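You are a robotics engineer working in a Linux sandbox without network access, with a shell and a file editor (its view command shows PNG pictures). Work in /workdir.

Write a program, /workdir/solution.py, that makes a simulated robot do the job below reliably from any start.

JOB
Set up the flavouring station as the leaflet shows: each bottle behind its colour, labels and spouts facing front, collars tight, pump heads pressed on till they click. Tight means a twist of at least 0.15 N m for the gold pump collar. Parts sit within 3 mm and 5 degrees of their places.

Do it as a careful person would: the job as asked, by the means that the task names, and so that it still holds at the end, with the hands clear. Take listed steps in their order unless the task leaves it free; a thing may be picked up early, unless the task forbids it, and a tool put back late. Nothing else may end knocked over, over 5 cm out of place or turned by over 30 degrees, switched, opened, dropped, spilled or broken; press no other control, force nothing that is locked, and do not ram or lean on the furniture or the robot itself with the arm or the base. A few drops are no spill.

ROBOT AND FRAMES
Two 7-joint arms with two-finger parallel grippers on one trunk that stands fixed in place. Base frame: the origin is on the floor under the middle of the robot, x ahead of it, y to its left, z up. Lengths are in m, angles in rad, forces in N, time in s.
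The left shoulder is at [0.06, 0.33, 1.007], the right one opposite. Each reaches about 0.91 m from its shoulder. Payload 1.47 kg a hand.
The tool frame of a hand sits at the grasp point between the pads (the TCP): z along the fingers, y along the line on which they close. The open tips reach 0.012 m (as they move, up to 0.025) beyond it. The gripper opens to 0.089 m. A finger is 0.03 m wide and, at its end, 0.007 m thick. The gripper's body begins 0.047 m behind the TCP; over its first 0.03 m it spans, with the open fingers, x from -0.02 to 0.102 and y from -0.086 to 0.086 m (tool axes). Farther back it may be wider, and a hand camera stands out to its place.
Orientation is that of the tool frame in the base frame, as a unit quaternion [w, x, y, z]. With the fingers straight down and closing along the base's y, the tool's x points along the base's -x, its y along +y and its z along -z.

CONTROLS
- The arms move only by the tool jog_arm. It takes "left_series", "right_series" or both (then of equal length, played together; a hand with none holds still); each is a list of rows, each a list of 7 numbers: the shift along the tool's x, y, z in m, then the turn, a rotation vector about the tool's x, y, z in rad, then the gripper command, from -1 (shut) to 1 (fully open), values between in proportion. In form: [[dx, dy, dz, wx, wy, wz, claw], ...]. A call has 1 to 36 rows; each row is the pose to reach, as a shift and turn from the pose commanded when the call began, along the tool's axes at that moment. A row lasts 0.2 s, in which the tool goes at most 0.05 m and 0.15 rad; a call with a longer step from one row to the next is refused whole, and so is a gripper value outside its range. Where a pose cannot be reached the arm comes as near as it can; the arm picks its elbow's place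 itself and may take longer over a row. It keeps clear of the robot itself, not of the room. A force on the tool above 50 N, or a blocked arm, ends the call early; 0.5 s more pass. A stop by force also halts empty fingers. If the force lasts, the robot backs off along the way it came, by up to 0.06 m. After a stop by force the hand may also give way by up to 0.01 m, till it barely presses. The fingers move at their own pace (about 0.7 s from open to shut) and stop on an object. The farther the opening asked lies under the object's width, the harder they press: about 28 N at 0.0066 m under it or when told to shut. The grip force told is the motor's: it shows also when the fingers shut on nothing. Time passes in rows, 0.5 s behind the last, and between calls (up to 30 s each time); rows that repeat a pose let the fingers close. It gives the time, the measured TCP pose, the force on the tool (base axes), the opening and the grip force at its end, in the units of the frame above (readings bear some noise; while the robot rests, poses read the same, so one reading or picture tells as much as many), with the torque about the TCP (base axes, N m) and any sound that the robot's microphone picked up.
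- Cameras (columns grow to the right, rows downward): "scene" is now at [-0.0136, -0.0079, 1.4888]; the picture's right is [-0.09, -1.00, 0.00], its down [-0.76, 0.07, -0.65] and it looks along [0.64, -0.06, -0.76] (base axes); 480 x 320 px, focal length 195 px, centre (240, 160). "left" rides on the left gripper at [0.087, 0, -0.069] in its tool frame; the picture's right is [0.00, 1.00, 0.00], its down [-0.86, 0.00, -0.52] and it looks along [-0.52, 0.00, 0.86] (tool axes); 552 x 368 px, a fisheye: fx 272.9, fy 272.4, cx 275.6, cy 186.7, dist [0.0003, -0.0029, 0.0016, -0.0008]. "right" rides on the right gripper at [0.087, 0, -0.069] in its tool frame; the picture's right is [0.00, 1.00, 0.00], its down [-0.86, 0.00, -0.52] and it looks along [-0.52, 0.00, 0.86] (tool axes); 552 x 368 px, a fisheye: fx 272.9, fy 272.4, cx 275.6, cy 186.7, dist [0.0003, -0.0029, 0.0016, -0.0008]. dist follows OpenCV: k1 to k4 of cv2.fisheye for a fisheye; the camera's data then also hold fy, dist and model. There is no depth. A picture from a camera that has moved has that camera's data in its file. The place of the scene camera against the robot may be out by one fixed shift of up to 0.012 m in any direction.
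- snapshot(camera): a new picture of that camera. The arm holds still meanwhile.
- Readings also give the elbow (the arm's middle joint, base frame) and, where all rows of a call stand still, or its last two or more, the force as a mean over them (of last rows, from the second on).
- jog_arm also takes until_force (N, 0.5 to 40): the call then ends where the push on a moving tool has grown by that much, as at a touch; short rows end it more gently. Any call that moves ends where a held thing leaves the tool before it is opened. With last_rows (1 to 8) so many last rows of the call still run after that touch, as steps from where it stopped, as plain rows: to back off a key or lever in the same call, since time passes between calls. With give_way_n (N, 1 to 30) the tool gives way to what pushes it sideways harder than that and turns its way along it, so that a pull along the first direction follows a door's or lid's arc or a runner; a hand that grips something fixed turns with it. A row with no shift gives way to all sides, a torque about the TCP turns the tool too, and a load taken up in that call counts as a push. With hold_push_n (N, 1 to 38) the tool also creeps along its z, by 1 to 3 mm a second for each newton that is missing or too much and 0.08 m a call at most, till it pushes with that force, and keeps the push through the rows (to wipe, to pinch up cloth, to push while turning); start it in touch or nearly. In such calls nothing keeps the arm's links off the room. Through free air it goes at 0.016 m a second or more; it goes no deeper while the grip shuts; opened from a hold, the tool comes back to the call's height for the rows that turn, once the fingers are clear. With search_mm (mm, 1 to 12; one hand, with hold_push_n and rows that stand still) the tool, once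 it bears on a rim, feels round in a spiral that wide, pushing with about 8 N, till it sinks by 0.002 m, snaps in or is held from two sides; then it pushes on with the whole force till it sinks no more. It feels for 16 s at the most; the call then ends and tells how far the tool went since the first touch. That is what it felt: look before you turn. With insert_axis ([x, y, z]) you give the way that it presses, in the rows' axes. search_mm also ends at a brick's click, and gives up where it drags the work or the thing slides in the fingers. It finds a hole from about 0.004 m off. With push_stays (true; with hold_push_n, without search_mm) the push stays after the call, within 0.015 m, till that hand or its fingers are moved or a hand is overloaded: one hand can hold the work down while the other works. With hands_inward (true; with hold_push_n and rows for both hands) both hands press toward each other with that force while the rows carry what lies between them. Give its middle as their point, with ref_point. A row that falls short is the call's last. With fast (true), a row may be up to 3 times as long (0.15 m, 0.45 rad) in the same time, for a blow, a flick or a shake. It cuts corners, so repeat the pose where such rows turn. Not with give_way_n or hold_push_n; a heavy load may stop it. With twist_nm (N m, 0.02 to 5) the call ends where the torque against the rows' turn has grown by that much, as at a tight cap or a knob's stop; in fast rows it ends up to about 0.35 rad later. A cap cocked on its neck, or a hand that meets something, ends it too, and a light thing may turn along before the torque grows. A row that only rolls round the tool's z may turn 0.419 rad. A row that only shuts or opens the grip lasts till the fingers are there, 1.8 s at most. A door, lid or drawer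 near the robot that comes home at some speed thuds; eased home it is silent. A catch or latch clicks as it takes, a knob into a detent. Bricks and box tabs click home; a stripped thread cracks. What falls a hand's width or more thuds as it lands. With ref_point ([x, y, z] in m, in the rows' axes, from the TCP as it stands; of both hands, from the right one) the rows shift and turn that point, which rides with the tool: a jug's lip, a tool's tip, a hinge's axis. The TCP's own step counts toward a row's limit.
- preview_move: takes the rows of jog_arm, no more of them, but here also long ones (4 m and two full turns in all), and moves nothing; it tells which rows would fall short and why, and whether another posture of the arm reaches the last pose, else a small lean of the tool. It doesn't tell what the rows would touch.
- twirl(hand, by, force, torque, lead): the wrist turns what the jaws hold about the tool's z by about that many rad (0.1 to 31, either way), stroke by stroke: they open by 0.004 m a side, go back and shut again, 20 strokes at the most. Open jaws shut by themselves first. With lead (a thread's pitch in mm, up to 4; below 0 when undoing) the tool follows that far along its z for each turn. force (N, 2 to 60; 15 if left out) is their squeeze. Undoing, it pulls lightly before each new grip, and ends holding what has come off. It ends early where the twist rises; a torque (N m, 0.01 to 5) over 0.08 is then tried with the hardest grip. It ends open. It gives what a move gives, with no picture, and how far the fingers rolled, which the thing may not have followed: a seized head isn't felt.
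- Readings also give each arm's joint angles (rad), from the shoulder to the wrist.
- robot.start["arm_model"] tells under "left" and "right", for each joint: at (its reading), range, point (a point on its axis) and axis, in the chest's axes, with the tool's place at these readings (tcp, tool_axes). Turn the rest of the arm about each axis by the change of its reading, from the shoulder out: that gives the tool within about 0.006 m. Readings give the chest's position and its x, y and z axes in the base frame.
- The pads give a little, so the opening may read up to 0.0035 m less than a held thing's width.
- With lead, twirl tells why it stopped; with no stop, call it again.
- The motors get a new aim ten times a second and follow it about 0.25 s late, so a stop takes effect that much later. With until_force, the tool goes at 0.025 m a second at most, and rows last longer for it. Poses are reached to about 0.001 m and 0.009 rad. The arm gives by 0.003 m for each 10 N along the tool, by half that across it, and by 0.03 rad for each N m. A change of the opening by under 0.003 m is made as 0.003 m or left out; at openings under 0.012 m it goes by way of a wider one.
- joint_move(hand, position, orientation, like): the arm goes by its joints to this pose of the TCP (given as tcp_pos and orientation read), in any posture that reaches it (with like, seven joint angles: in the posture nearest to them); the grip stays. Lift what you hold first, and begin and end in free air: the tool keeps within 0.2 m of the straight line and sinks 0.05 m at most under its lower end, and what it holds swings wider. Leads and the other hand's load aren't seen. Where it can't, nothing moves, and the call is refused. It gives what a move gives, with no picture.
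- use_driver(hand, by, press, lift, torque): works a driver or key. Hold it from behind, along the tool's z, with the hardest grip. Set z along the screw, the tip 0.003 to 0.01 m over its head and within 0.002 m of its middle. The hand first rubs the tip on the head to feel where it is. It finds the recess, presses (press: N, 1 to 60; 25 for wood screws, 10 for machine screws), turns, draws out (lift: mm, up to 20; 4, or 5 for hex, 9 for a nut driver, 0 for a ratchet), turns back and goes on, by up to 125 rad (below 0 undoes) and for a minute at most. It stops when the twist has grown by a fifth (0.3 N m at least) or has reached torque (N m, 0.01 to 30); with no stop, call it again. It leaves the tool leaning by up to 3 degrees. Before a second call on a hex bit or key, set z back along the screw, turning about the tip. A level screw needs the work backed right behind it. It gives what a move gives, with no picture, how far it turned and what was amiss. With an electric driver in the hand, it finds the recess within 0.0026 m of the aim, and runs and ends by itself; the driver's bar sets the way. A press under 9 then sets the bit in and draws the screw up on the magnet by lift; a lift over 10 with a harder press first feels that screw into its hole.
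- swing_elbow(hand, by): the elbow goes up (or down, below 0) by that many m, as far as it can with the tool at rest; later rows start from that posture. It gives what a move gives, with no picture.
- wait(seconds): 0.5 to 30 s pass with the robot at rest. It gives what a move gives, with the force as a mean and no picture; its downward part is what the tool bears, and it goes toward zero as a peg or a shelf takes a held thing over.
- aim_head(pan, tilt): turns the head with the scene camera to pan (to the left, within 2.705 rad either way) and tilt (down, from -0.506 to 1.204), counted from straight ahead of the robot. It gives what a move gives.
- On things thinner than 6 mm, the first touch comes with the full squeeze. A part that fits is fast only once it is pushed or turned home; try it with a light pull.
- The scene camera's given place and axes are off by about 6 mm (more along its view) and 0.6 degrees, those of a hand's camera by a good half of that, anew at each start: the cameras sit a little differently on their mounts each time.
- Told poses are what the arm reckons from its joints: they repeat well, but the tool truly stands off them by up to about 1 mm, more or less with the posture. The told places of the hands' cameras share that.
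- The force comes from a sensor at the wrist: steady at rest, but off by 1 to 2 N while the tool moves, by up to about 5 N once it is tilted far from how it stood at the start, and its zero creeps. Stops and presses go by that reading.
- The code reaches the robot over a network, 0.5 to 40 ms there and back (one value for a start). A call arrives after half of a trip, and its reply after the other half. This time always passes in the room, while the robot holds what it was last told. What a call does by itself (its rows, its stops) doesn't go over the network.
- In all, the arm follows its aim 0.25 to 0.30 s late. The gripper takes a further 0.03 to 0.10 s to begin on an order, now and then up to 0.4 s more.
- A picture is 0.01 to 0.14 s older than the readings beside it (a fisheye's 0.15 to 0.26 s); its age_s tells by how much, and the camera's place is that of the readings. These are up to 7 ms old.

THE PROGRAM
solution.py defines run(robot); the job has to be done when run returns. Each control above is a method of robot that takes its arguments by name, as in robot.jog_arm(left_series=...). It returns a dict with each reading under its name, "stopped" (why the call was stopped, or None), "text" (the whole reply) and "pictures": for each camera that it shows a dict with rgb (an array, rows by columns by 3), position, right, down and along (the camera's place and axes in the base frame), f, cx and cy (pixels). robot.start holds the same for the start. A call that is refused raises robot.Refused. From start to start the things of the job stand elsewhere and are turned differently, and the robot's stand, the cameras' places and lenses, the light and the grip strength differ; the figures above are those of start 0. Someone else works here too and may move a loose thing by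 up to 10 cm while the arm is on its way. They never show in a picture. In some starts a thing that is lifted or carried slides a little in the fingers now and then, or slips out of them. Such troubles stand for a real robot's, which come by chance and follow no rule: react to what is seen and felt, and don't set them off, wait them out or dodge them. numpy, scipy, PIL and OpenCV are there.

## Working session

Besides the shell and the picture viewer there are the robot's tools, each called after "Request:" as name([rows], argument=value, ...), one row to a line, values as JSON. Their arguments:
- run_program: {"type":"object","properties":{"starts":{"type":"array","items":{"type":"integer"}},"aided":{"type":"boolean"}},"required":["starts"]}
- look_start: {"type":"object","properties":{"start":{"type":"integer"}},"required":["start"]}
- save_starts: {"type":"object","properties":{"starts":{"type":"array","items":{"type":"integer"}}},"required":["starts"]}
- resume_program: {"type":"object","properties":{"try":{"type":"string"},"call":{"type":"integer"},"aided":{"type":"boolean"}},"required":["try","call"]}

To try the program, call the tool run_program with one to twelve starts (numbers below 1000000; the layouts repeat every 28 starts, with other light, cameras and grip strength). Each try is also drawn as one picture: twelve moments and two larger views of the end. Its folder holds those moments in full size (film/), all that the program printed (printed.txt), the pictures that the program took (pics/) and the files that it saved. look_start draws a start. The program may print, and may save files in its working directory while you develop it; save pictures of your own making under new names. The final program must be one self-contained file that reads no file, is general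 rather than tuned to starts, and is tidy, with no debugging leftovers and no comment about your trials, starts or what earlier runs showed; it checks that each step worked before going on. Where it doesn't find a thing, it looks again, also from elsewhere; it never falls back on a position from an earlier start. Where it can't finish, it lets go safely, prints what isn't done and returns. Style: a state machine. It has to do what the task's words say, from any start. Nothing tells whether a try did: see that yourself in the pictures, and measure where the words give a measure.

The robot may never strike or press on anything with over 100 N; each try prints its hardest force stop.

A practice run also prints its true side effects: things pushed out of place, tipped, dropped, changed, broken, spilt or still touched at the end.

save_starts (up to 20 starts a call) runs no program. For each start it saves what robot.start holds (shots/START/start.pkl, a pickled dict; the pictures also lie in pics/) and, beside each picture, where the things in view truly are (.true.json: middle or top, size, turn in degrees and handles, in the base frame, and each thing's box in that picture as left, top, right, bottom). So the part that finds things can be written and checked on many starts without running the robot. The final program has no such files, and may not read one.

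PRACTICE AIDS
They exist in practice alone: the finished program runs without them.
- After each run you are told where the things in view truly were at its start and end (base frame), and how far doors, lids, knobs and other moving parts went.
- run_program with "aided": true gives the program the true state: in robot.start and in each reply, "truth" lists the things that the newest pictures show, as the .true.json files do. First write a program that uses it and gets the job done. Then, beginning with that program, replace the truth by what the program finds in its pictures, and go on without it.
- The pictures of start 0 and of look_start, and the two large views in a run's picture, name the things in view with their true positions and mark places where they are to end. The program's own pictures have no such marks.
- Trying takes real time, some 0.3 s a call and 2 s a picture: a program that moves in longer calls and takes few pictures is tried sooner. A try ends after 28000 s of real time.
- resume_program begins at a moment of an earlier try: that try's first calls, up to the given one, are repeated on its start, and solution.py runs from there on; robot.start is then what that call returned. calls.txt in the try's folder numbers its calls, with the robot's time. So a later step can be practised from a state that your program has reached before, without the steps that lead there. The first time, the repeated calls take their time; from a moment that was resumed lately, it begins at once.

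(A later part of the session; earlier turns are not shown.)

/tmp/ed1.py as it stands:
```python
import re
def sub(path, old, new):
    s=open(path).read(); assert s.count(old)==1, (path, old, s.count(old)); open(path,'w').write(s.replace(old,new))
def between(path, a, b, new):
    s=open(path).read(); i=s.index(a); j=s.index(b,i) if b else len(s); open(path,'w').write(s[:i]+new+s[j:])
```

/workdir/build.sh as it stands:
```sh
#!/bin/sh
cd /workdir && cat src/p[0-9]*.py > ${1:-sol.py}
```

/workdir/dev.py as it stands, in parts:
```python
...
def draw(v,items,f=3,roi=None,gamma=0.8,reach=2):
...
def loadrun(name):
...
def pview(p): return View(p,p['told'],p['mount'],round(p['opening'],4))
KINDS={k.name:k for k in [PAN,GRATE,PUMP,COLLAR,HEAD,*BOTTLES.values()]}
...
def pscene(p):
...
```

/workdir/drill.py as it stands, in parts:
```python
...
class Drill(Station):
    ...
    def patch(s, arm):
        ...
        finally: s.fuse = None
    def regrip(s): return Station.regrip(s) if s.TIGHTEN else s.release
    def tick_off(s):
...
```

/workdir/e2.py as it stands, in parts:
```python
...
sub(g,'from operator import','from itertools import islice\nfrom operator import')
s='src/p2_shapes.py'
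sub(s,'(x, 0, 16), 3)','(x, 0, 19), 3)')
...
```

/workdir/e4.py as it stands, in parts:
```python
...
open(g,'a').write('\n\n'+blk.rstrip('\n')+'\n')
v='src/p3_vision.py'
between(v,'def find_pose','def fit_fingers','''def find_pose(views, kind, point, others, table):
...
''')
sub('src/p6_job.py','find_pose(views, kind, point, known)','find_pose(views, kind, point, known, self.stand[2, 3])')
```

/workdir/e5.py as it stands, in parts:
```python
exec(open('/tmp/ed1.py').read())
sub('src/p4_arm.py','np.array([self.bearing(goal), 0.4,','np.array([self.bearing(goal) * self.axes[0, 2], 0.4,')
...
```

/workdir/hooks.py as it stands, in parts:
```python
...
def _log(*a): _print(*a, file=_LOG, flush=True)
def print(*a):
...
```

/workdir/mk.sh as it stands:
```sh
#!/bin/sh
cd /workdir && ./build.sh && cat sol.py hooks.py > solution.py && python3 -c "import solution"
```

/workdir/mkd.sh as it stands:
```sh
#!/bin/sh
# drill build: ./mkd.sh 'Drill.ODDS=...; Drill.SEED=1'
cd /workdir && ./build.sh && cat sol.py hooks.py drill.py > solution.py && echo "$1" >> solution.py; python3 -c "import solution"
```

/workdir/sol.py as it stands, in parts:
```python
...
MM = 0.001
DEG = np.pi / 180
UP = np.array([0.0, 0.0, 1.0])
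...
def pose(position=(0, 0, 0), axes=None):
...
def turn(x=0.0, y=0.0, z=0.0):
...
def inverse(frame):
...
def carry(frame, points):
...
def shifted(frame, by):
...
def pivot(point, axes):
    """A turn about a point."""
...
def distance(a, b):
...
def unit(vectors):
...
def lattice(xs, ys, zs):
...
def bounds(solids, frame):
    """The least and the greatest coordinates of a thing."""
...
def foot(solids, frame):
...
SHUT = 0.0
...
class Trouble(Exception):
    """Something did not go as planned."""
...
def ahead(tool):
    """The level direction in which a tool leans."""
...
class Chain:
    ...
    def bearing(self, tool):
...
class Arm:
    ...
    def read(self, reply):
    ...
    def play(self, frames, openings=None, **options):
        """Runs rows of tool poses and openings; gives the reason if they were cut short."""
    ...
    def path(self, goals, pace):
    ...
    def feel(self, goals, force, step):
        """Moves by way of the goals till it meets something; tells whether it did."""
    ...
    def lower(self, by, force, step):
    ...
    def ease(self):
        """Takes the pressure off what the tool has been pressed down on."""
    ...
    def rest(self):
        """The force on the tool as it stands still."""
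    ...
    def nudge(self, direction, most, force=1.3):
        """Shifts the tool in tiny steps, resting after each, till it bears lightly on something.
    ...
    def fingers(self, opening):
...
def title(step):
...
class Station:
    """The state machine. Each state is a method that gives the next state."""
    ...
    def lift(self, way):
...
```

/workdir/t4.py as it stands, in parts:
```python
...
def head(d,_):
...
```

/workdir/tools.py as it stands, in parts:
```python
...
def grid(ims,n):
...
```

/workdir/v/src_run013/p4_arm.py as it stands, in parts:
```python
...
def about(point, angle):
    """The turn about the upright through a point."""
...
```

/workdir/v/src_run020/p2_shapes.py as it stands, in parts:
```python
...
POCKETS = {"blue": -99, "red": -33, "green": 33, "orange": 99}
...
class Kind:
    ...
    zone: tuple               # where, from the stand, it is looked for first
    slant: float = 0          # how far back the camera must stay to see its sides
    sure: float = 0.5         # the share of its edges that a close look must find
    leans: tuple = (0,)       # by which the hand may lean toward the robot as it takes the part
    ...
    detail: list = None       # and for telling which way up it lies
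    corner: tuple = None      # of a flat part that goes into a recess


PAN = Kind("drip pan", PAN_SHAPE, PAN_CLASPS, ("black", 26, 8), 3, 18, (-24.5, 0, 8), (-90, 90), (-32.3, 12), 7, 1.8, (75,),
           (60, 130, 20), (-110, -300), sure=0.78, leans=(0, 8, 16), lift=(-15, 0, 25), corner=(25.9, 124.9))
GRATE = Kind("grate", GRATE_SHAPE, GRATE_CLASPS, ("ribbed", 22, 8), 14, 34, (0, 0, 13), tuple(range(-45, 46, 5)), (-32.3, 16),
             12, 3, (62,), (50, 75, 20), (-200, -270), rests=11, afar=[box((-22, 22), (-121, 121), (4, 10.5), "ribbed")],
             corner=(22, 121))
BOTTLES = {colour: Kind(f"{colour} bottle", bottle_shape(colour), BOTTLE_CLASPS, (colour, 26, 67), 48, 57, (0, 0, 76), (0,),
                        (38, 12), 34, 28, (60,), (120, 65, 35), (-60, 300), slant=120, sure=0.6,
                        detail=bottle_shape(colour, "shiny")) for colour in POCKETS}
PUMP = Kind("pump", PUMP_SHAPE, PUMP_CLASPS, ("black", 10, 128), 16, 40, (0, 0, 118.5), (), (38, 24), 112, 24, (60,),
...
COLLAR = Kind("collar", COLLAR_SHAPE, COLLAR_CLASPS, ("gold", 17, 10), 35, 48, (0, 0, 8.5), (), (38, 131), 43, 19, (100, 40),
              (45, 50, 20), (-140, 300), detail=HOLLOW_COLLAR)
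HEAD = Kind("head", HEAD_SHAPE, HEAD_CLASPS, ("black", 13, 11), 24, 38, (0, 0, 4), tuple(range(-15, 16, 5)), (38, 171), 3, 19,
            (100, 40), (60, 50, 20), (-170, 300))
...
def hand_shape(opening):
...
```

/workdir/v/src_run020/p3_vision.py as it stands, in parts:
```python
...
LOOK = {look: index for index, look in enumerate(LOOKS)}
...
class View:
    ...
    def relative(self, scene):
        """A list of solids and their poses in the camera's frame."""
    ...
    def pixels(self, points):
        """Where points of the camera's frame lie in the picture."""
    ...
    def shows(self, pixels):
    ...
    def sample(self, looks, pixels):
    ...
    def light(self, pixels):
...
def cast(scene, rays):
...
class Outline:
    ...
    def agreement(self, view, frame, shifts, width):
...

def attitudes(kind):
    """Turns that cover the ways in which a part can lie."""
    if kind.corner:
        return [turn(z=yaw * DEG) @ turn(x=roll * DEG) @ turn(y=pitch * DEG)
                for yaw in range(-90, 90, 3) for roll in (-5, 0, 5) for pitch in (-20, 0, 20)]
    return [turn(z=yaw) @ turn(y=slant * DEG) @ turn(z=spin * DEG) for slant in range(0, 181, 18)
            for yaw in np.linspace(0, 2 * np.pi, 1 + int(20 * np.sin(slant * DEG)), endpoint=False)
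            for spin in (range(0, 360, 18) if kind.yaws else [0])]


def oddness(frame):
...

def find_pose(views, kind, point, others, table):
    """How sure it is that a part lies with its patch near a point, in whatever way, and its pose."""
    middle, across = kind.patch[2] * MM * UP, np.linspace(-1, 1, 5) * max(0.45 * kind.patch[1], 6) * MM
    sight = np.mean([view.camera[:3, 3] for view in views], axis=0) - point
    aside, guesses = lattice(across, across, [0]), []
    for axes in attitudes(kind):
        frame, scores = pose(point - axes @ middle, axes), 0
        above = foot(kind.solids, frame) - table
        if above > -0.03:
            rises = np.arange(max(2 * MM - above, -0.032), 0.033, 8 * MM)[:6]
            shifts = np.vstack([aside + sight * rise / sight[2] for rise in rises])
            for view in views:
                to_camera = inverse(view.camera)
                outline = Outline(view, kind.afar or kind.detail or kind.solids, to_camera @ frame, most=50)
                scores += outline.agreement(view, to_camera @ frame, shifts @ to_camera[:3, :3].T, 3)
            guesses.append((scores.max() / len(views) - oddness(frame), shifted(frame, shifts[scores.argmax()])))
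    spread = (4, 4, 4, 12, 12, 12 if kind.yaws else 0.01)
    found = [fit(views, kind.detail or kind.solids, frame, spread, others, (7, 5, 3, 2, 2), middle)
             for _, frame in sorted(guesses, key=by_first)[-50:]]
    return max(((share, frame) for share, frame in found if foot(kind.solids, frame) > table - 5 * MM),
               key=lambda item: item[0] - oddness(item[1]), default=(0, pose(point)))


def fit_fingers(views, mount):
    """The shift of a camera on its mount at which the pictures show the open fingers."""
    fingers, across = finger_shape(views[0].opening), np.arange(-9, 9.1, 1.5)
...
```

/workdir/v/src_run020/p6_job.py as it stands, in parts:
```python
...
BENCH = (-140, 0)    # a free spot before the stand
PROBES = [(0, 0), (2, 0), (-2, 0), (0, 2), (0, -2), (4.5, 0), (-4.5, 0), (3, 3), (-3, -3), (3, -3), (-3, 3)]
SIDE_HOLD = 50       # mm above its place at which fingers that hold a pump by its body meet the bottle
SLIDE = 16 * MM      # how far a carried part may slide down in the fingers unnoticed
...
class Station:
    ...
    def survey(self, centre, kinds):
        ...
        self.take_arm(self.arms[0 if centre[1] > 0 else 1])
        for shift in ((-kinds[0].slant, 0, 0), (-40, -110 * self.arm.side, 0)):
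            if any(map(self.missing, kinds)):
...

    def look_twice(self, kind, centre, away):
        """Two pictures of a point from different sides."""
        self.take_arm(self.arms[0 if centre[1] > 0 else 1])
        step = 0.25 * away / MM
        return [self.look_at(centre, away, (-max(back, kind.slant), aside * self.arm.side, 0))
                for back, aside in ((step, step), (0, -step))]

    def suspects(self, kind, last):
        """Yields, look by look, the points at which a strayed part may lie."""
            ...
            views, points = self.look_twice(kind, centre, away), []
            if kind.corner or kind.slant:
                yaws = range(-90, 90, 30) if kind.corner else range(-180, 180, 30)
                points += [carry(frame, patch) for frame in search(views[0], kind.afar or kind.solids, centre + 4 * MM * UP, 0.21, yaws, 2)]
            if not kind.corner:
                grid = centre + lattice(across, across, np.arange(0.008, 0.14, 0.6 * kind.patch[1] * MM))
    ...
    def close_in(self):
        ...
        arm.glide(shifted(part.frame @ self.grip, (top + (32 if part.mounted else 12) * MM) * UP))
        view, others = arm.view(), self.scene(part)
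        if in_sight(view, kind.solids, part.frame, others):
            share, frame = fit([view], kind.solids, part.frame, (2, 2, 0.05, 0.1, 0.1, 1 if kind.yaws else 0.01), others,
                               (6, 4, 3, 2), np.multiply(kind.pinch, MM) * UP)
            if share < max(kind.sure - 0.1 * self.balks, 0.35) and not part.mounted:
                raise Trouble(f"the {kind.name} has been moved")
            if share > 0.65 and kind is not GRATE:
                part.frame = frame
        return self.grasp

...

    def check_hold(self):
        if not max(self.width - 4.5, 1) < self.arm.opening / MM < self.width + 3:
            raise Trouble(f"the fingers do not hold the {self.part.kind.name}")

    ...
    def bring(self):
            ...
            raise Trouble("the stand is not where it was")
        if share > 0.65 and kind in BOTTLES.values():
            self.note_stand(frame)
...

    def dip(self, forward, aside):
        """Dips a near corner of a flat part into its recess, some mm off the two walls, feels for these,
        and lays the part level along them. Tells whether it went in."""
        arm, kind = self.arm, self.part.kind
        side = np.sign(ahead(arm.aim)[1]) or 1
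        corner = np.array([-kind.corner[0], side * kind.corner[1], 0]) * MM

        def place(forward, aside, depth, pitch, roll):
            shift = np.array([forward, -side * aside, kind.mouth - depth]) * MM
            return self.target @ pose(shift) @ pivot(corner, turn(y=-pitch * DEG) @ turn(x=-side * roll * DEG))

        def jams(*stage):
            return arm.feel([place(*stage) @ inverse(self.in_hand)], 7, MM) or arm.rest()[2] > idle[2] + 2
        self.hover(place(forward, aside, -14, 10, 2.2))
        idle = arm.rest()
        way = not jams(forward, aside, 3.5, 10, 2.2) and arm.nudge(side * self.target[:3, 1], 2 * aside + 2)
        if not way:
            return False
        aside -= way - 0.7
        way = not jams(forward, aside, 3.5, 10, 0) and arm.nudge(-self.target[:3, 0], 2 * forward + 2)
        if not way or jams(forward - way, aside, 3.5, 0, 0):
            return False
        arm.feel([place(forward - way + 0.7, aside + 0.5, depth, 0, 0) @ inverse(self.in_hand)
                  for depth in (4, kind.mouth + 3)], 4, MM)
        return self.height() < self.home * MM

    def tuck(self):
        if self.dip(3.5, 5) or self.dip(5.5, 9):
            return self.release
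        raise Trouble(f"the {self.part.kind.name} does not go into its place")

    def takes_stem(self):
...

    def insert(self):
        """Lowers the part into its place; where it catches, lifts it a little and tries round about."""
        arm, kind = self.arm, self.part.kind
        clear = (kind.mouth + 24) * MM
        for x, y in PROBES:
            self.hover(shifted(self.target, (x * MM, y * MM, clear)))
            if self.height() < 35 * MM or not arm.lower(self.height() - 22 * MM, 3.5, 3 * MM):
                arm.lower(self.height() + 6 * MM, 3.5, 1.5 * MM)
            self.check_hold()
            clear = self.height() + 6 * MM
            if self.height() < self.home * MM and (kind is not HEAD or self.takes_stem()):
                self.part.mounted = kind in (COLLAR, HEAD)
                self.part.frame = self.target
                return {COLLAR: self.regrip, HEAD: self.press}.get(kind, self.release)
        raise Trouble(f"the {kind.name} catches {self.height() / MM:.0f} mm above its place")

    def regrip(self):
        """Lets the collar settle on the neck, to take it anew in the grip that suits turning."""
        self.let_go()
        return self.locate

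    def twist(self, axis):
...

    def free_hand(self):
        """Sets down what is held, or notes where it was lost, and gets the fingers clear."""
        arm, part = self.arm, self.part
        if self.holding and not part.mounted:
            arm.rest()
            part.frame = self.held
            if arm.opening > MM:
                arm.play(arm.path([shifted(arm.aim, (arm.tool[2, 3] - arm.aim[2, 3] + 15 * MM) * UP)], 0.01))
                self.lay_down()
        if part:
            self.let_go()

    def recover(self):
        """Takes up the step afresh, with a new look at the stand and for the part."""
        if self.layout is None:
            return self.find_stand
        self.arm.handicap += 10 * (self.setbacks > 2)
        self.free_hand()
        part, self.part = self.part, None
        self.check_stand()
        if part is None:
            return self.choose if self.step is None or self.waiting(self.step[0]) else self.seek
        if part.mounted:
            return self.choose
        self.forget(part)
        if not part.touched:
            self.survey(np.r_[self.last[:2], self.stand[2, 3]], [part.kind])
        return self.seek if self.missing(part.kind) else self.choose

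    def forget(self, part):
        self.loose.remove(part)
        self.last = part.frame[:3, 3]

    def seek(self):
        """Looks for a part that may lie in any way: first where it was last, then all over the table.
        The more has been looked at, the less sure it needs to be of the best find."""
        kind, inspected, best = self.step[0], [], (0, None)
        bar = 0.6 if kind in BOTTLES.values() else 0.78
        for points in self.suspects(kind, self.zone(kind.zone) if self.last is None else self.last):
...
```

```bash
cd /workdir && cat > /tmp/e10.py <<'E'
exec(open('/tmp/ed1.py').read())
V='src/p3_vision.py'; J='src/p6_job.py'; S='src/p2_shapes.py'
sub(V,'''def attitudes(kind):
    """Turns that cover the ways in which a part can lie."""
''','''def tint(views, kind, frame, others):
    """How well (at most 1) the pictures show a bottle's colour where it belongs on the bottle, and only there."""
    if not kind.is_bottle:
        return 1.0
    look, across, due, shown = LOOK[kind.patch[0]], np.arange(-21, 22, 7), [], []
    for view in views:
        local = inverse(view.camera) @ frame
        rays = unit(carry(local, MM * lattice(across, across, np.arange(25, 110, 6))))
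        (depths, looks), pixels = cast([(kind.solids, local)], rays), view.pixels(rays)
        open_to_view = view.shows(pixels) & (depths < cast(view.relative(others), rays)[0])
        due += list(looks[open_to_view] == look)
        shown += list((view.sample(look, pixels) / view.light(pixels))[open_to_view])
    if sum(due) < 20:
        return 0.0
    coloured = np.greater(shown, max(0.17, 0.35 * np.median(np.compress(due, shown))))
    return (coloured & due).sum() / (coloured | due).sum()


def attitudes(kind):
    """Turns that cover the ways in which a part can lie. A tall one does not land on its head."""
''')
sub(V,'''    return [turn(z=yaw) @ turn(y=slant * DEG) @ turn(z=spin * DEG) for slant in range(0, 181, 18)
''','''    tall = bounds(kind.solids, np.eye(4))[1][2] > 0.1
    return [turn(z=yaw) @ turn(y=slant * DEG) @ turn(z=spin * DEG) for slant in range(0, 109 if tall else 181, 18)
''')
between(V,'def find_pose(','def fit_fingers','''def find_pose(views, kind, point, others, table):
    """How sure it is that a part lies with its patch near a point, in whatever way, and its pose."""
    middle, leeway = kind.patch[2] * MM * UP, max(0.45 * kind.patch[1], 6) * MM
    across, step = np.linspace(-leeway, leeway, 5), max(leeway, 8 * MM)
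    sight = np.mean([view.camera[:3, 3] for view in views], axis=0) - point
    aside, guesses = lattice(across, across, [0]), []
    for axes in attitudes(kind):
        frame, scores = pose(point - axes @ middle, axes), 0
        rises = np.arange(max(table + 2 * MM - foot(kind.solids, frame), -4 * step), 4.1 * step, step)[:6]
        if len(rises):
            shifts = np.vstack([aside + sight * rise / sight[2] for rise in rises])
            for view in views:
                to_camera = inverse(view.camera)
                outline = Outline(view, kind.afar or kind.detail or kind.solids, to_camera @ frame, most=50)
                scores += outline.agreement(view, to_camera @ frame, shifts @ to_camera[:3, :3].T, 3)
            guesses.append((scores.max() / len(views) - oddness(frame), shifted(frame, shifts[scores.argmax()])))
    spread = (4, 4, 4, 12, 12, 12 if kind.yaws else 0.01)
    found = [fit(views, kind.detail or kind.solids, frame, spread, others, (7, 5, 3, 2, 2), middle)
             for _, frame in sorted(guesses, key=by_first)[-50:]]
    return max(((share * min(tint(views, kind, frame, others) / 0.85, 1), frame) for share, frame in found
                if foot(kind.solids, frame) > table - 5 * MM),
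               key=lambda item: item[0] - oddness(item[1]), default=(0, pose(point)))


''')
sub(S,'''    corner: tuple = None      # of a flat part that goes into a recess
''','''    corner: tuple = None      # of a flat part that goes into a recess

    @property
    def is_bottle(self):
        return self.patch[0] in POCKETS
''')
sub(S,'''    slant: float = 0          # how far back the camera must stay to see its sides
''','')
sub(S,'''(-60, 300), slant=120, sure=0.6,
                        detail=''','''(-60, 300),
                        detail=''')
sub(J,'''((-kinds[0].slant, 0, 0), (-40''','''((-120 * kinds[0].is_bottle, 0, 0), (-40''')
between(J,'    def look_twice(','    def suspects','''    def look_twice(self, kind, centre, away):
        """Two pictures of a point from different sides. A bottle's colour shows only at a slant."""
        self.take_arm(self.arms[0 if centre[1] > 0 else 1])
        axes = turn(z=self.arm.chain.bearing(pose(centre))) * away / MM
        sides = ((-0.3, 0.5), (-0.3, -0.5)) if kind.is_bottle else ((-0.25, 0.25), (0, -0.25))
        return [self.look_at(centre, away, axes @ (forward, aside * self.arm.side, 0)) for forward, aside in sides]

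''')
sub(J,'''            if kind.corner or kind.slant:
                yaws = range(-90, 90, 30) if kind.corner else range(-180, 180, 30)
                points += [carry(frame, patch) for frame in search(views[0], kind.afar or kind.solids, centre + 4 * MM * UP, 0.21, yaws, 2)]
''','''            if kind.corner or kind.is_bottle:
                yaws, most = (range(-90, 90, 30), 2) if kind.corner else (range(-180, 180, 30), 6)
                frames = search(views[0], kind.afar or kind.solids, centre + 2 * MM * UP, 0.21, yaws, most)
                points += [carry(frame, patch) for frame in frames if tint(views, kind, frame, self.scene()) > 0.3]
''')
sub(J,"bar = 0.6 if kind in BOTTLES.values() else 0.78","bar = 0.6 if kind.is_bottle else 0.78")
sub(J,"share > 0.65 and kind in BOTTLES.values()","share > 0.65 and kind.is_bottle")
E
python3 /tmp/e10.py && ./build.sh && cat > s15.py <<'E'
from dev import *
import sys,time
n=0
for r,col in (('101','blue'),('104','blue'),('107','blue'),('108','red')):
    P=loadrun('020_start'+r); kind=BOTTLES[col]; idx=[k for k,p in enumerate(P) if p['tag']=='look_twice'][::2]
    old=[l for l in open('runs/020_start%s/log.txt'%r) if 'inspected' in l]
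    for k in idx:
        p=P[k]; note=carry(inverse(p['stand']),p['note'])*1e3
        if note[2]<20 or STEPS[p['step']][0] is not kind: continue
        n+=1
        if n%2!=int(sys.argv[1]): continue
        V=[pview(p),pview(P[k+1])]; t0=time.time(); sc=pscene(p).scene()
        sh,F=find_pose(V,kind,p['note'],sc,p['stand'][2,3])
        print(r,k,note.round().astype(int),'sh %.2f tint %.2f'%(sh,tint(V,kind,F,sc)),(carry(inverse(p['stand']),carry(F,.067*UP))*1e3).round().astype(int),'z',(F[:3,2]*100).round().astype(int),'x',(F[:3,0]*100).round().astype(int),'%.0fs'%(time.time()-t0),flush=True)
E
export OMP_NUM_THREADS=1; (timeout 560 python3 s15.py 0 > /tmp/o0 &  timeout 560 python3 s15.py 1 > /tmp/o1; wait); sort -k1,1n -k2,2n /tmp/o0 /tmp/o1
```

```text
101 51 [-138    3   71] sh 0.63 tint 0.87 [-137    2   65] z [ -2   2 100] x [100   1   2] 16s
101 56 [-139    2   71] sh 0.62 tint 0.83 [-138    2   66] z [ -1   2 100] x [100   1   1] 17s
101 60 [-52 104  71] sh 0.00 tint 0.00 [-39  91  33] z [-69 -73   0] x [ 31 -30  90] 16s
101 62 [-127  -13   71] sh 0.26 tint 0.61 [-120   -7   34] z [-43  87 -24] x [ 55   4 -83] 18s
101 64 [-132   -9   55] sh 0.61 tint 0.94 [-132   -7   27] z [-51  86   0] x [   3    2 -100] 16s
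101 68 [-136    2   71] sh 0.63 tint 0.87 [-135    2   66] z [ -1   2 100] x [100   0   1] 17s
101 72 [-54 102  71] sh 0.00 tint 0.00 [-29  87  31] z [21 98  0] x [ 84 -18  51] 18s
101 74 [-127  -12   71] sh 0.34 tint 0.81 [-119    0   28] z [-53  85   5] x [  0  -5 100] 17s
101 76 [-139   -8   55] sh 0.55 tint 0.98 [-130   -8   26] z [-51  86   0] x [86 51  1] 16s
101 80 [-123  202  117] sh 0.00 tint 0.00 [-107  195  111] z [59 81  0] x [ 64 -47  61] 18s
101 82 [-76 225  55] sh 0.00 tint 0.00 [-94 218  88] z [ 57 -82   0] x [-75 -52 -40] 15s
101 88 [-143    7   71] sh 0.61 tint 0.82 [-140    5   67] z [ -2  -2 100] x [ 99 -17   2] 19s
101 93 [-142    8   71] sh 0.59 tint 0.81 [-140    5   66] z [ -3  -2 100] x [ 99 -17   2] 16s
101 97 [-55 101  71] sh 0.00 tint 0.00 [-20  91  29] z [-51 -86   0] x [-34  20  92] 17s
101 102 [ 40 100  71] sh 0.00 tint 0.00 [67 96 24] z [  3 100   1] x [-100    3    6] 16s
101 104 [ 39 -29  71] sh 0.00 tint 0.00 [ 24 -37  78] z [   0 -100    0] x [88  0 47] 15s
101 106 [-131   -8   39] sh 0.66 tint 0.99 [-132   -4   32] z [-87  46 -19] x [-46 -89  -4] 14s
101 110 [-51  -2  71] sh 0.00 tint 0.00 [-58  -4  87] z [  -5 -100    3] x [-64   5  77] 17s
101 112 [-141    4   71] sh 0.64 tint 0.85 [-140    1   66] z [ -1  -1 100] x [ 99 -17   1] 16s
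104 44 [-53 -64  71] sh 0.01 tint 0.05 [-57 -66  83] z [ 36 -93   3] x [-53 -18  83] 16s
104 49 [ 20 -97  71] sh 0.10 tint 0.24 [ 28 -89  42] z [ 10 -84 -54] x [-90  15 -41] 15s
104 51 [ 41 -40  71] sh 0.00 tint 0.00 [ 66 -41  26] z [32 95  1] x [-74  26 -62] 16s
104 53 [-123   66   70] sh 0.44 tint 0.86 [-111   82   24] z [ -9 -99   4] x [-99  10  13] 15s
104 55 [-45  -4  55] sh 0.00 tint 0.00 [-28 -19  26] z [-39 -92   0] x [-51  21  83] 14s
104 57 [-38  66  39] sh 0.00 tint 0.00 [-33  59  27] z [   2 -100    1] x [77  2 64] 13s
104 59 [-61 -75  86] sh 0.02 tint 0.05 [-56 -70  89] z [   8 -100    4] x [-79  -9 -60] 15s
104 62 [ 38 -99  79] sh 0.09 tint 0.28 [  15 -100   89] z [-18 -14  97] x [-67  74  -2] 15s
104 66 [ 43 -41  71] sh 0.00 tint 0.00 [ 63 -36  27] z [ -1 100   1] x [-99  -1 -13] 15s
104 68 [-123   81   55] sh 0.66 tint 0.99 [-125   85   25] z [  -9 -100    0] x [ -2   0 100] 15s
104 72 [ 40 100  71] sh 0.00 tint 0.00 [ 59 100  23] z [-34  94   0] x [-92 -33  23] 14s
104 74 [-143    4   71] sh 0.73 tint 0.85 [-141    1   64] z [ -2  -1 100] x [ 87 -50   1] 16s
104 78 [-49   2  71] sh 0.00 tint 0.00 [-40   5  31] z [ 29 -96   2] x [92 28 29] 16s
104 80 [-52  32  71] sh 0.00 tint 0.00 [-40  34  26] z [-15  99   0] x [-92 -14 -37] 17s
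104 85 [35 98 71] sh 0.00 tint 0.00 [64 95 23] z [18 98  2] x [-97  18 -15] 16s
104 87 [53 92 71] sh 0.00 tint 0.00 [71 92 24] z [-31 -95   0] x [-13   4  99] 16s
104 89 [-147  -10   39] sh 0.55 tint 0.99 [-147   -6   26] z [35 94  1] x [ 94 -35  -1] 14s
104 91 [-37  91  39] sh 0.00 tint 0.00 [-30  86  34] z [-47 -88   0] x [ 75 -40  53] 15s
104 93 [-53  -2  70] sh 0.00 tint 0.00 [-39 -18  38] z [37 93  0] x [-84  33 -43] 16s
104 98 [36 32 71] sh 0.00 tint 0.00 [61 33 27] z [ 20 -98   0] x [48 10 87] 16s
104 100 [36 98 71] sh 0.00 tint 0.00 [38 85 65] z [34 94  0] x [-58  21  78] 15s
104 102 [-142  -13   39] sh 0.54 tint 0.98 [-147   -6   26] z [35 94  0] x [ 94 -35  -1] 14s
104 104 [-41  88  39] sh 0.00 tint 0.00 [-30  80  32] z [-47 -88   0] x [ 74 -39  54] 14s
104 106 [-41 -52  39] sh 0.00 tint 0.00 [-40 -47  31] z [  -2 -100    0] x [-44   1  90] 14s
104 108 [-41  18  39] sh 0.00 tint 0.00 [-45   8  50] z [-43 -90   0] x [-86  41 -32] 16s
107 33 [-49  -3  71] sh 0.00 tint 0.00 [-33  -3  44] z [-52  85   0] x [-44 -27  86] 17s
107 38 [ 22 -99  71] sh 0.11 tint 0.31 [ 13 -96  86] z [-25   2  97] x [-77  60 -21] 17s
107 40 [ 40 -30  71] sh 0.00 tint 0.00 [ 28 -40  75] z [  -4 -100    0] x [-95   4 -30] 16s
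107 42 [-46  80  55] sh 0.00 tint 0.00 [-23  94  24] z [-51 -86   0] x [-27  17  95] 17s
107 44 [-46 -21  55] sh 0.00 tint 0.00 [-28 -21  38] z [ 36 -93   0] x [-55 -21  81] 16s
107 46 [-70  10 117] sh 0.00 tint 0.00 [-56  22  88] z [30 96  2] x [ 85 -27  46] 17s
107 51 [ 58 -94  71] sh 0.00 tint 0.00 [ 74 -83  69] z [100   2   1] x [-2 76 65] 16s
107 53 [ 43 -37  71] sh 0.00 tint 0.00 [ 72 -46  27] z [61 79  0] x [-76  59 -29] 16s
107 55 [-37 -23  39] sh 0.00 tint 0.00 [-30 -29  26] z [-44 -90   0] x [ 64 -31  70] 14s
107 60 [37 97 71] sh 0.00 tint 0.00 [53 87 49] z [40 92  0] x [-61  27  74] 15s
107 62 [52 94 71] sh 0.00 tint 0.00 [57 87 45] z [37 93 -1] x [ 66 -26  71] 15s
107 64 [-68  -2 102] sh 0.00 tint 0.00 [-39  -3  39] z [   2 -100   -1] x [-79  -1 -61] 16s
107 66 [-35  90  39] sh 0.00 tint 0.00 [-39  85  49] z [-21 -98   0] x [-56  12  82] 14s
107 68 [-37 -27  39] sh 0.00 tint 0.00 [-23 -35  32] z [40 91  1] x [-55  24  80] 14s
107 70 [-110  217  117] sh 0.00 tint 0.00 [-125  224  128] z [ 83 -56  -1] x [ -2  -3 100] 15s
107 77 [ 41 101  71] sh 0.00 tint 0.00 [45 93 46] z [  8 100   0] x [70 -5 71] 15s
107 79 [-138   18   71] sh 0.70 tint 0.90 [-138   15   66] z [ -1   2 100] x [100   0   1] 15s
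107 83 [-55 103  71] sh 0.00 tint 0.00 [-27  93  26] z [59 81 -1] x [-80  58 -15] 17s
107 85 [-132  -13   71] sh 0.43 tint 0.92 [-129   -7   23] z [-38  92   2] x [-19  -9  98] 16s
107 87 [-130  -11   39] sh 0.62 tint 0.98 [-133   -8   26] z [-34  94   1] x [94 34  0] 15s
107 91 [-143    2   71] sh 0.67 tint 0.85 [-140    0   66] z [ -2  -1 100] x [ 99 -17   2] 17s
107 95 [-51 103  71] sh 0.00 tint 0.00 [-25  88  27] z [65 76  1] x [-70  59  40] 17s
107 100 [ 37 -30  71] sh 0.00 tint 0.00 [ 35 -35  68] z [ 30 -95   0] x [-59 -18  79] 17s
107 102 [ 62 -91  71] sh 0.00 tint 0.00 [ 57 -88  82] z [-99 -12   1] x [  0   6 100] 17s
107 104 [-35  93  39] sh 0.00 tint 0.00 [-36  88  42] z [  9 100   0] x [ 56  -5 -83] 15s
```

```bash
cd /workdir && cat > /tmp/e11.py <<'E'
exec(open('/tmp/ed1.py').read())
V='src/p3_vision.py'; J='src/p6_job.py'; S='src/p2_shapes.py'
sub(J,"bar = 0.6 if kind.is_bottle else 0.78","bar = 0.55 if kind.is_bottle else 0.78")
between(J,'PROBES = ','SIDE_HOLD','''PROBES = [(0, 0), (-2.5, 0), (2.5, 0), (0, 2), (0, -2), (-5, 0), (5, 0), (-8, 0), (8, 0)]    # mm along and across the pads
''')
between(J,'    def dip(self','    def tuck','''    def dip(self, forward, aside):
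        """Dips a near corner of a flat part into its recess, some mm off the two walls, feels for these,
        and lays the part level along them. Tells whether it went in."""
        arm, kind = self.arm, self.part.kind
        side, half = np.sign(ahead(arm.aim)[1]) or 1, kind.mouth / 2
        corner, outward = np.array([-kind.corner[0], side * kind.corner[1], half]) * MM, side * self.target[:3, 1]
        steep, slanted = (half + np.array([5.5, 7])) / kind.corner / 2

        def tool(forward, aside, depth, pitch, roll):
            shift = np.array([forward, -side * aside, kind.mouth - depth]) * MM
            return self.target @ pose(shift) @ pivot(corner, turn(y=-pitch) @ turn(x=-side * roll)) @ inverse(self.in_hand)

        def jams(*stage):
            return arm.feel([tool(*stage)], 7, MM) or arm.rest()[2] > idle[2] + 2
        self.hover(tool(forward, aside, -14, steep, slanted) @ self.in_hand)
        idle = arm.rest()
        way = not jams(forward, aside, half, steep, slanted) and arm.nudge(outward, 2 * aside + 2)
        if not way:
            return False
        for aside in aside - way + np.array([1, 1.7, 2.4]):
            if jams(forward, aside, half, steep, 0):
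                return False
            if (idle - arm.force) @ outward < 1:
                break
        way = arm.nudge(-self.target[:3, 0], 2 * forward + 2)
        if not way or jams(forward - way + 0.3, aside, half, 0, 0):
            return False
        arm.feel([tool(forward - way + 0.8, aside + 0.2, depth, 0, 0) for depth in (half + 0.5, kind.mouth + 3)], 4, MM)
        return self.height() < self.home * MM

''')
between(J,'    def insert(self','    def regrip','''    def insert(self):
        """Lowers the part into its place; where it catches, lifts it a little and tries round about.
        A bottle that has got past the rim of its pocket is pushed on."""
        arm, kind = self.arm, self.part.kind
        clear, rim, along = (kind.mouth + 24) * MM, kind.mouth * MM, ahead(arm.aim)
        for forward, aside in PROBES:
            self.hover(shifted(self.target, (forward * along + aside * np.cross(UP, along)) * MM + clear * UP))
            if self.height() < 65 * MM or not arm.lower(self.height() - 55 * MM, 3.5, 3 * MM):
                arm.lower(self.height() + 6 * MM, 3.5, 1.5 * MM)
            rim = max(rim, self.height())
            if kind.is_bottle and 5 * MM < self.height() < rim - 1.5 * MM and arm.lower(self.height() - 2 * MM, 12, 1.5 * MM):
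                arm.ease()
            self.check_hold()
            clear = rim + 6 * MM if kind.is_bottle else self.height() + 6 * MM
            if self.height() < self.home * MM and (kind is not HEAD or self.takes_stem()):
                self.part.mounted = kind in (COLLAR, HEAD)
                self.part.frame = self.target
                return {COLLAR: self.regrip, HEAD: self.press}.get(kind, self.release)
        raise Trouble(f"the {kind.name} catches {self.height() / MM:.0f} mm above its place")

''')
sub(J,'''    def check_hold(self):
        if not max(self.width - 4.5, 1) < self.arm.opening / MM < self.width + 3:
''','''    def holds_well(self):
        return max(self.width - 4.5, 1) < self.arm.opening / MM < self.width + 3

    def check_hold(self):
        if not self.holds_well():
''')
between(J,'    def free_hand(self','    def forget','''    def free_hand(self):
        """Sets down what is held, or notes where it was lost, and gets the fingers clear.
        Tells whether the part was brought to its refuge."""
        arm, part, brought = self.arm, self.part, False
        if self.holding and not part.mounted:
            arm.rest()
            part.frame, brought = self.held, self.holds_well()
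            if brought:
                arm.play(arm.path([shifted(arm.aim, (arm.tool[2, 3] - arm.aim[2, 3] + 15 * MM) * UP)], 0.01))
                self.lay_down()
                part.frame = self.refuge @ self.in_hand
            elif arm.opening > MM and arm.lower(foot(hand_shape(0), arm.tool) - self.stand[2, 3], 3.5, 2 * MM):
                arm.ease()
        if part:
            self.let_go()
        return brought

    def recover(self):
        """Takes up the step afresh, with a new look at the stand and for the part."""
        if self.layout is None:
            return self.find_stand
        self.arm.handicap += 10 * (self.setbacks > 2)
        brought = self.free_hand() and self.setbacks <= 2 and not self.tried
        part, self.part = self.part, None
        self.check_stand()
        if part is None:
            return self.choose if self.step is None or self.waiting(self.step[0]) else self.seek
        if part.mounted or brought:
            return self.choose
        self.forget(part)
        if not part.touched:
            self.survey(np.r_[self.last[:2], self.stand[2, 3]], [part.kind])
        return self.seek if self.missing(part.kind) else self.choose

''')
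between(J,'        view, others = arm.view(), self.scene(part)\n        if in_sight','        return self.grasp','''        view, others = arm.view(), self.scene(part)
        if in_sight(view, kind.solids, part.frame, others):
            spread, middle = (2, 2, 0.05, 0.1, 0.1, 1 if kind.yaws else 0.01), np.multiply(kind.pinch, MM) * UP
            fits = [fit([view], solids, part.frame, spread, others, (6, 4, 3, 2), middle) for solids in (kind.solids, kind.detail) if solids]
            if max(fits, key=by_first)[0] < max(kind.sure - 0.1 * self.balks, 0.35) and not part.mounted:
                raise Trouble(f"the {kind.name} has been moved")
            if fits[0][0] > 0.65 and kind is not GRATE:
                part.frame = fits[0][1]
''')
E
python3 /tmp/e11.py && ./build.sh && cat > s16.py <<'E'
from dev import *
# close_in shares: true and shifted
for s in range(100,112):
    P=loadrun('020_start%d'%s); out=[]
    for k,p in enumerate(P):
        if p['tag']!='close_in' or 'bottle' not in p['part'][0]: continue
        v=pview(p); kind=KINDS[p['part'][0]]; F=p['part'][1]; st=pscene(p); me=min(st.loose,key=lambda q:distance(q.frame,F)); oth=st.scene(me)
        if not in_sight(v,kind.solids,F,oth): out.append('-'); continue
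        f=lambda so,F:fit([v],so,F,(2,2,.05,.1,.1,1),oth,(6,4,3,2),.076*UP)[0]
        false=[max(f(kind.solids,shifted(F,d)),f(kind.detail,shifted(F,d))) for d in np.array([(20,0,0),(-20,0,0),(0,20,0),(0,-20,0),(-50,30,0)])*MM]
        out.append('t%.0f %.2f/%.2f f%.2f'%(np.arccos(-p['R'][2,2])/DEG,f(kind.solids,F),f(kind.detail,F),max(false)))
    print(s,' | '.join(out),flush=True)
E
OMP_NUM_THREADS=1 python3 s16.py
```

```text
100 - | - | t35 0.59/0.64 f0.46 | t35 0.62/0.64 f0.51 | t25 0.78/0.63 f0.37
101 -
102 t20 0.81/0.51 f0.45 | t20 0.86/0.43 f0.31 | t20 0.83/0.57 f0.39 | t20 0.76/0.47 f0.32
103 - | - | - | t25 0.76/0.57 f0.37
104 t35 0.56/0.66 f0.55 | t35 0.57/0.60 f0.68
105 - | - | t35 0.00/0.83 f0.49 | t35 0.00/0.92 f0.47 | - | t25 0.76/0.62 f0.41
106 t25 0.84/0.68 f0.45 | t20 0.84/0.69 f0.39 | t20 0.82/0.69 f0.41 | t20 0.85/0.54 f0.39
107 t20 0.88/0.63 f0.46
108 - | -
109 t25 0.77/0.70 f0.43 | t20 0.87/0.72 f0.33 | t20 0.79/0.71 f0.42 | t20 0.79/0.58 f0.35
110 t20 0.80/0.69 f0.41 | t20 0.75/0.75 f0.39 | t20 0.84/0.73 f0.41 | t20 0.89/0.62 f0.35
111 t20 0.94/0.54 f0.36 | t20 0.89/0.50 f0.43 | t20 0.84/0.45 f0.42 | t20 0.86/0.54 f0.30
```

```bash
cd /workdir && cat > s16.py <<'E'
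from dev import *
ims=[]
for s in range(100,112):
    P=loadrun('020_start%d'%s); out=[]
    for k,p in enumerate(P):
        if p['tag']!='close_in' or 'bottle' not in p['part'][0]: continue
        v=pview(p); kind=KINDS[p['part'][0]]; F=p['part'][1]; st=pscene(p); me=min(st.loose,key=lambda q:distance(q.frame,F)); oth=st.scene(me)
        t=np.arccos(-p['R'][2,2])/DEG
        def f(so,F):
            sh,G=fit([v],so,F,(2,2,.05,.1,.1,1),oth,(6,4,3,2),.076*UP); return sh
        D=np.array([(15,0,0),(-15,0,0),(0,15,0),(0,-15,0),(-50,30,0)])*MM
        out.append('t%.0f%s %.2f f%.2f'%(t,'' if in_sight(v,kind.solids,F,oth) else '-',tint([v],kind,F,oth),max(tint([v],kind,shifted(F,d),oth) for d in D)))
        if s in(100,102,108) and len(ims)<9: ims.append(draw(v,[(kind.detail,inverse(v.camera)@F,v.relative(oth))],f=1))
    print(s,' | '.join(out),flush=True)
cv2.imwrite('v/a.png',grid(ims,3))
E
OMP_NUM_THREADS=1 python3 s16.py
```

```text
100 t45- 0.00 f0.00 | t45- 0.00 f0.00 | t35 0.13 f0.00 | t35 0.06 f0.00 | t25 0.67 f0.42
101 t40- 0.00 f0.00
102 t20 0.56 f0.47 | t20 0.74 f0.54 | t20 0.59 f0.45 | t20 0.59 f0.42
103 t45- 0.00 f0.00 | t45- 0.00 f0.00 | t35- 0.00 f0.00 | t25 0.57 f0.39
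104 t35 0.00 f0.01 | t35 0.00 f0.01
105 t45- 0.00 f0.00 | t45- 0.00 f0.00 | t35 0.00 f0.01 | t35 0.00 f0.00 | t35- 0.00 f0.00 | t25 0.68 f0.40
106 t25 0.64 f0.46 | t20 0.63 f0.49 | t20 0.63 f0.45 | t20 0.71 f0.32
107 t20 0.54 f0.45
108 t50- 0.00 f0.00 | t35- 0.00 f0.00
109 t25 0.66 f0.44 | t20 0.72 f0.52 | t20 0.66 f0.45 | t20 0.43 f0.26
110 t20 0.58 f0.45 | t20 0.62 f0.45 | t20 0.62 f0.46 | t20 0.54 f0.33
111 t20 0.58 f0.54 | t20 0.65 f0.58 | t20 0.61 f0.55 | t20 0.52 f0.37
```

View /workdir/v/a.png

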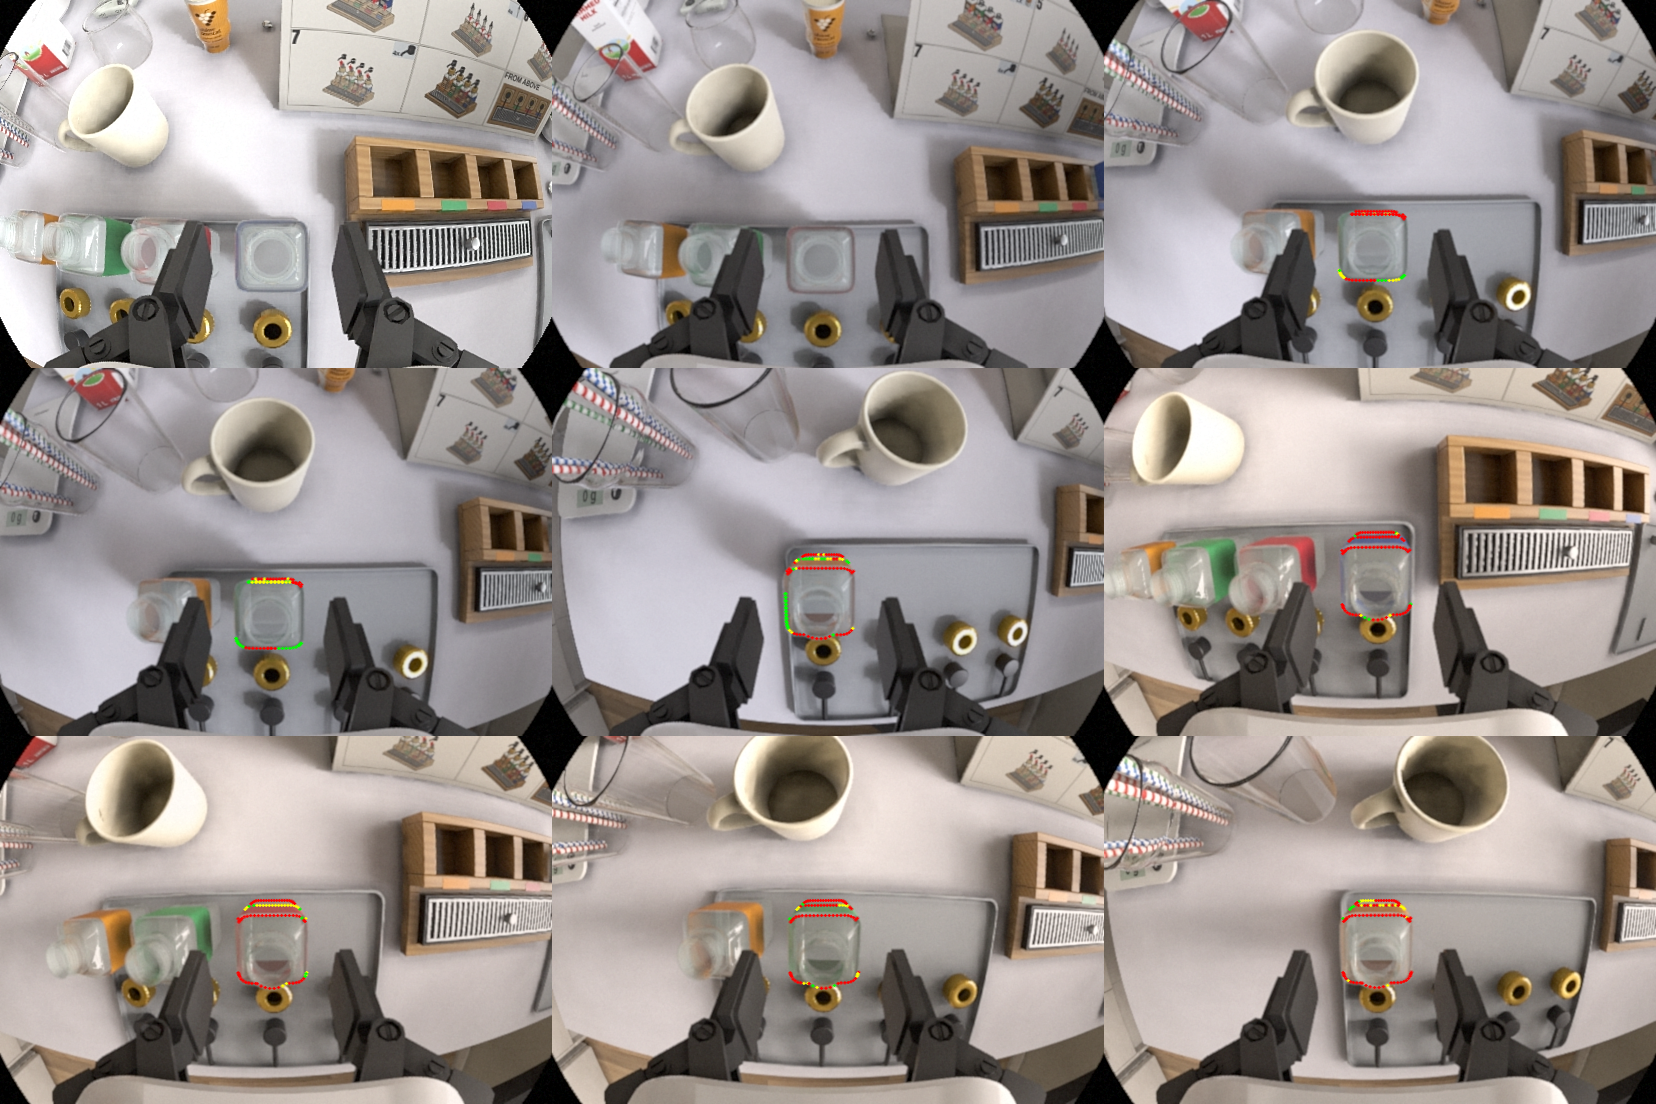

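```bash
cd /workdir && python3 - <<'E'
exec(open('/tmp/ed1.py').read())
sub('drill.py','''    def regrip(s)''','''    def lift(s, way):
        Station.lift(s, way)
        if s.step in s.drops and s.rng.uniform() < s.AT_LIFT:
            arm = s.arm; s.drops.remove(s.step); s.open_case = True
            _log('DROP', title(s.step), 'at lift'); arm.play([shifted(arm.aim, k * 3 * MM * UP) for k in (1, 2, 3, 3)], [arm.opening + 0.012] * 4); arm.rest(); arm.fingers(SHUT)
            raise Trouble('drill drop')
    AT_LIFT = .25; CAP = 3600
    def choose(s): return s.finish if _ST['clock'] > s.CAP else Station.choose(s)
    def regrip(s)''')
E
./mk.sh && (OMP_NUM_THREADS=1 timeout 500 python3 mock.py 0 3 7 > /tmp/o0 & OMP_NUM_THREADS=1 timeout 500 python3 mock.py 12 19 24 > /tmp/o1; wait); cat /tmp/o0 /tmp/o1; cat dl.sh
```

```text
0 [ 0.64 -0.1 ] gt 0 done 18 calls 793 hops 312 elbow out 0.18 r20 r15 r20 l30 l20 l20 r20 r20 r20 r20 r20 r20/100 l25 r20/100 l20 r20/100 l15 l20/100 r20 r20 l20 l15
3 [0.74 0.06] gt 0 done 18 calls 908 hops 318 elbow out 0.21 r26 r20 l40 l30 l25 l20 l45 r40 r35 r30 l35 r35/90 l30 l40/50 l25 l30/50 l20 l30/95 l40 l30 l25 l25
7 [0.74 0.01] gt 17 done 18 calls 967 hops 342 elbow out 0.21 r21 r25 l50 l35 l30 l25 r45 r35 r30 r25 l45 r30/90 l35 r35/45 l30 l30/40 l25 l30/90 l45 l40 l30 l25
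12 [0.74 0.1 ] gt 0 done 18 calls 889 hops 329 elbow out 0.15 r35 r25 l30 l25 l20 l20 l35 r50 r40 r35 l30 r50/100 l25 l30/50 l20 l20/70 l20 l20/90 l35 l30 l25 l20
19 [ 0.74 -0.04] gt 10 done 18 calls 959 hops 354 elbow out 0.19 r21 r10 r45 l45 l35 l25 r40 r30 r25 r20 r20 r25/90 l40 r30/50 l35 r40/45 l30 l35/90 r25 l45 l35 l30
24 [0.74 0.01] gt 0 done 18 calls 962 hops 337 elbow out 0.21 r20 r20 l50 l35 l30 l25 r45 r35 r30 r25 l45 r30/90 l35 r35/45 l30 l30/40 l25 l30/90 l45 l35 l30 l25
#!/bin/sh
# digest of a drill log
grep -E '^(DROP|!!|  inspected|  plan|  laid)' runs/$1/log.txt | sed -E "s/ +/ /g; s/\. / /g; s/\.\]/]/g; s/the commanded pose.*//; s/ inspected \[[^]]*\] share/ I/; s/dyaw.*tilt/t/" | awk '!/^ I 0.[0-4]/' | uniq | cut -c1-${W:-150} | sed -n "${2:-1},${3:-60}p"
```

```bash
cd /workdir && cp -r src v/src_run021 && ./mkd.sh 'Drill.ODDS=dict(n=.3,g=.35,b=.25,p=.2,c=.2,h=.25); Drill.SEED=3; Drill.TIGHTEN=False; MOST_SETBACKS=8' && tail -2 solution.py
```

```text
        return s.choose
Drill.ODDS=dict(n=.3,g=.35,b=.25,p=.2,c=.2,h=.25); Drill.SEED=3; Drill.TIGHTEN=False; MOST_SETBACKS=8
```

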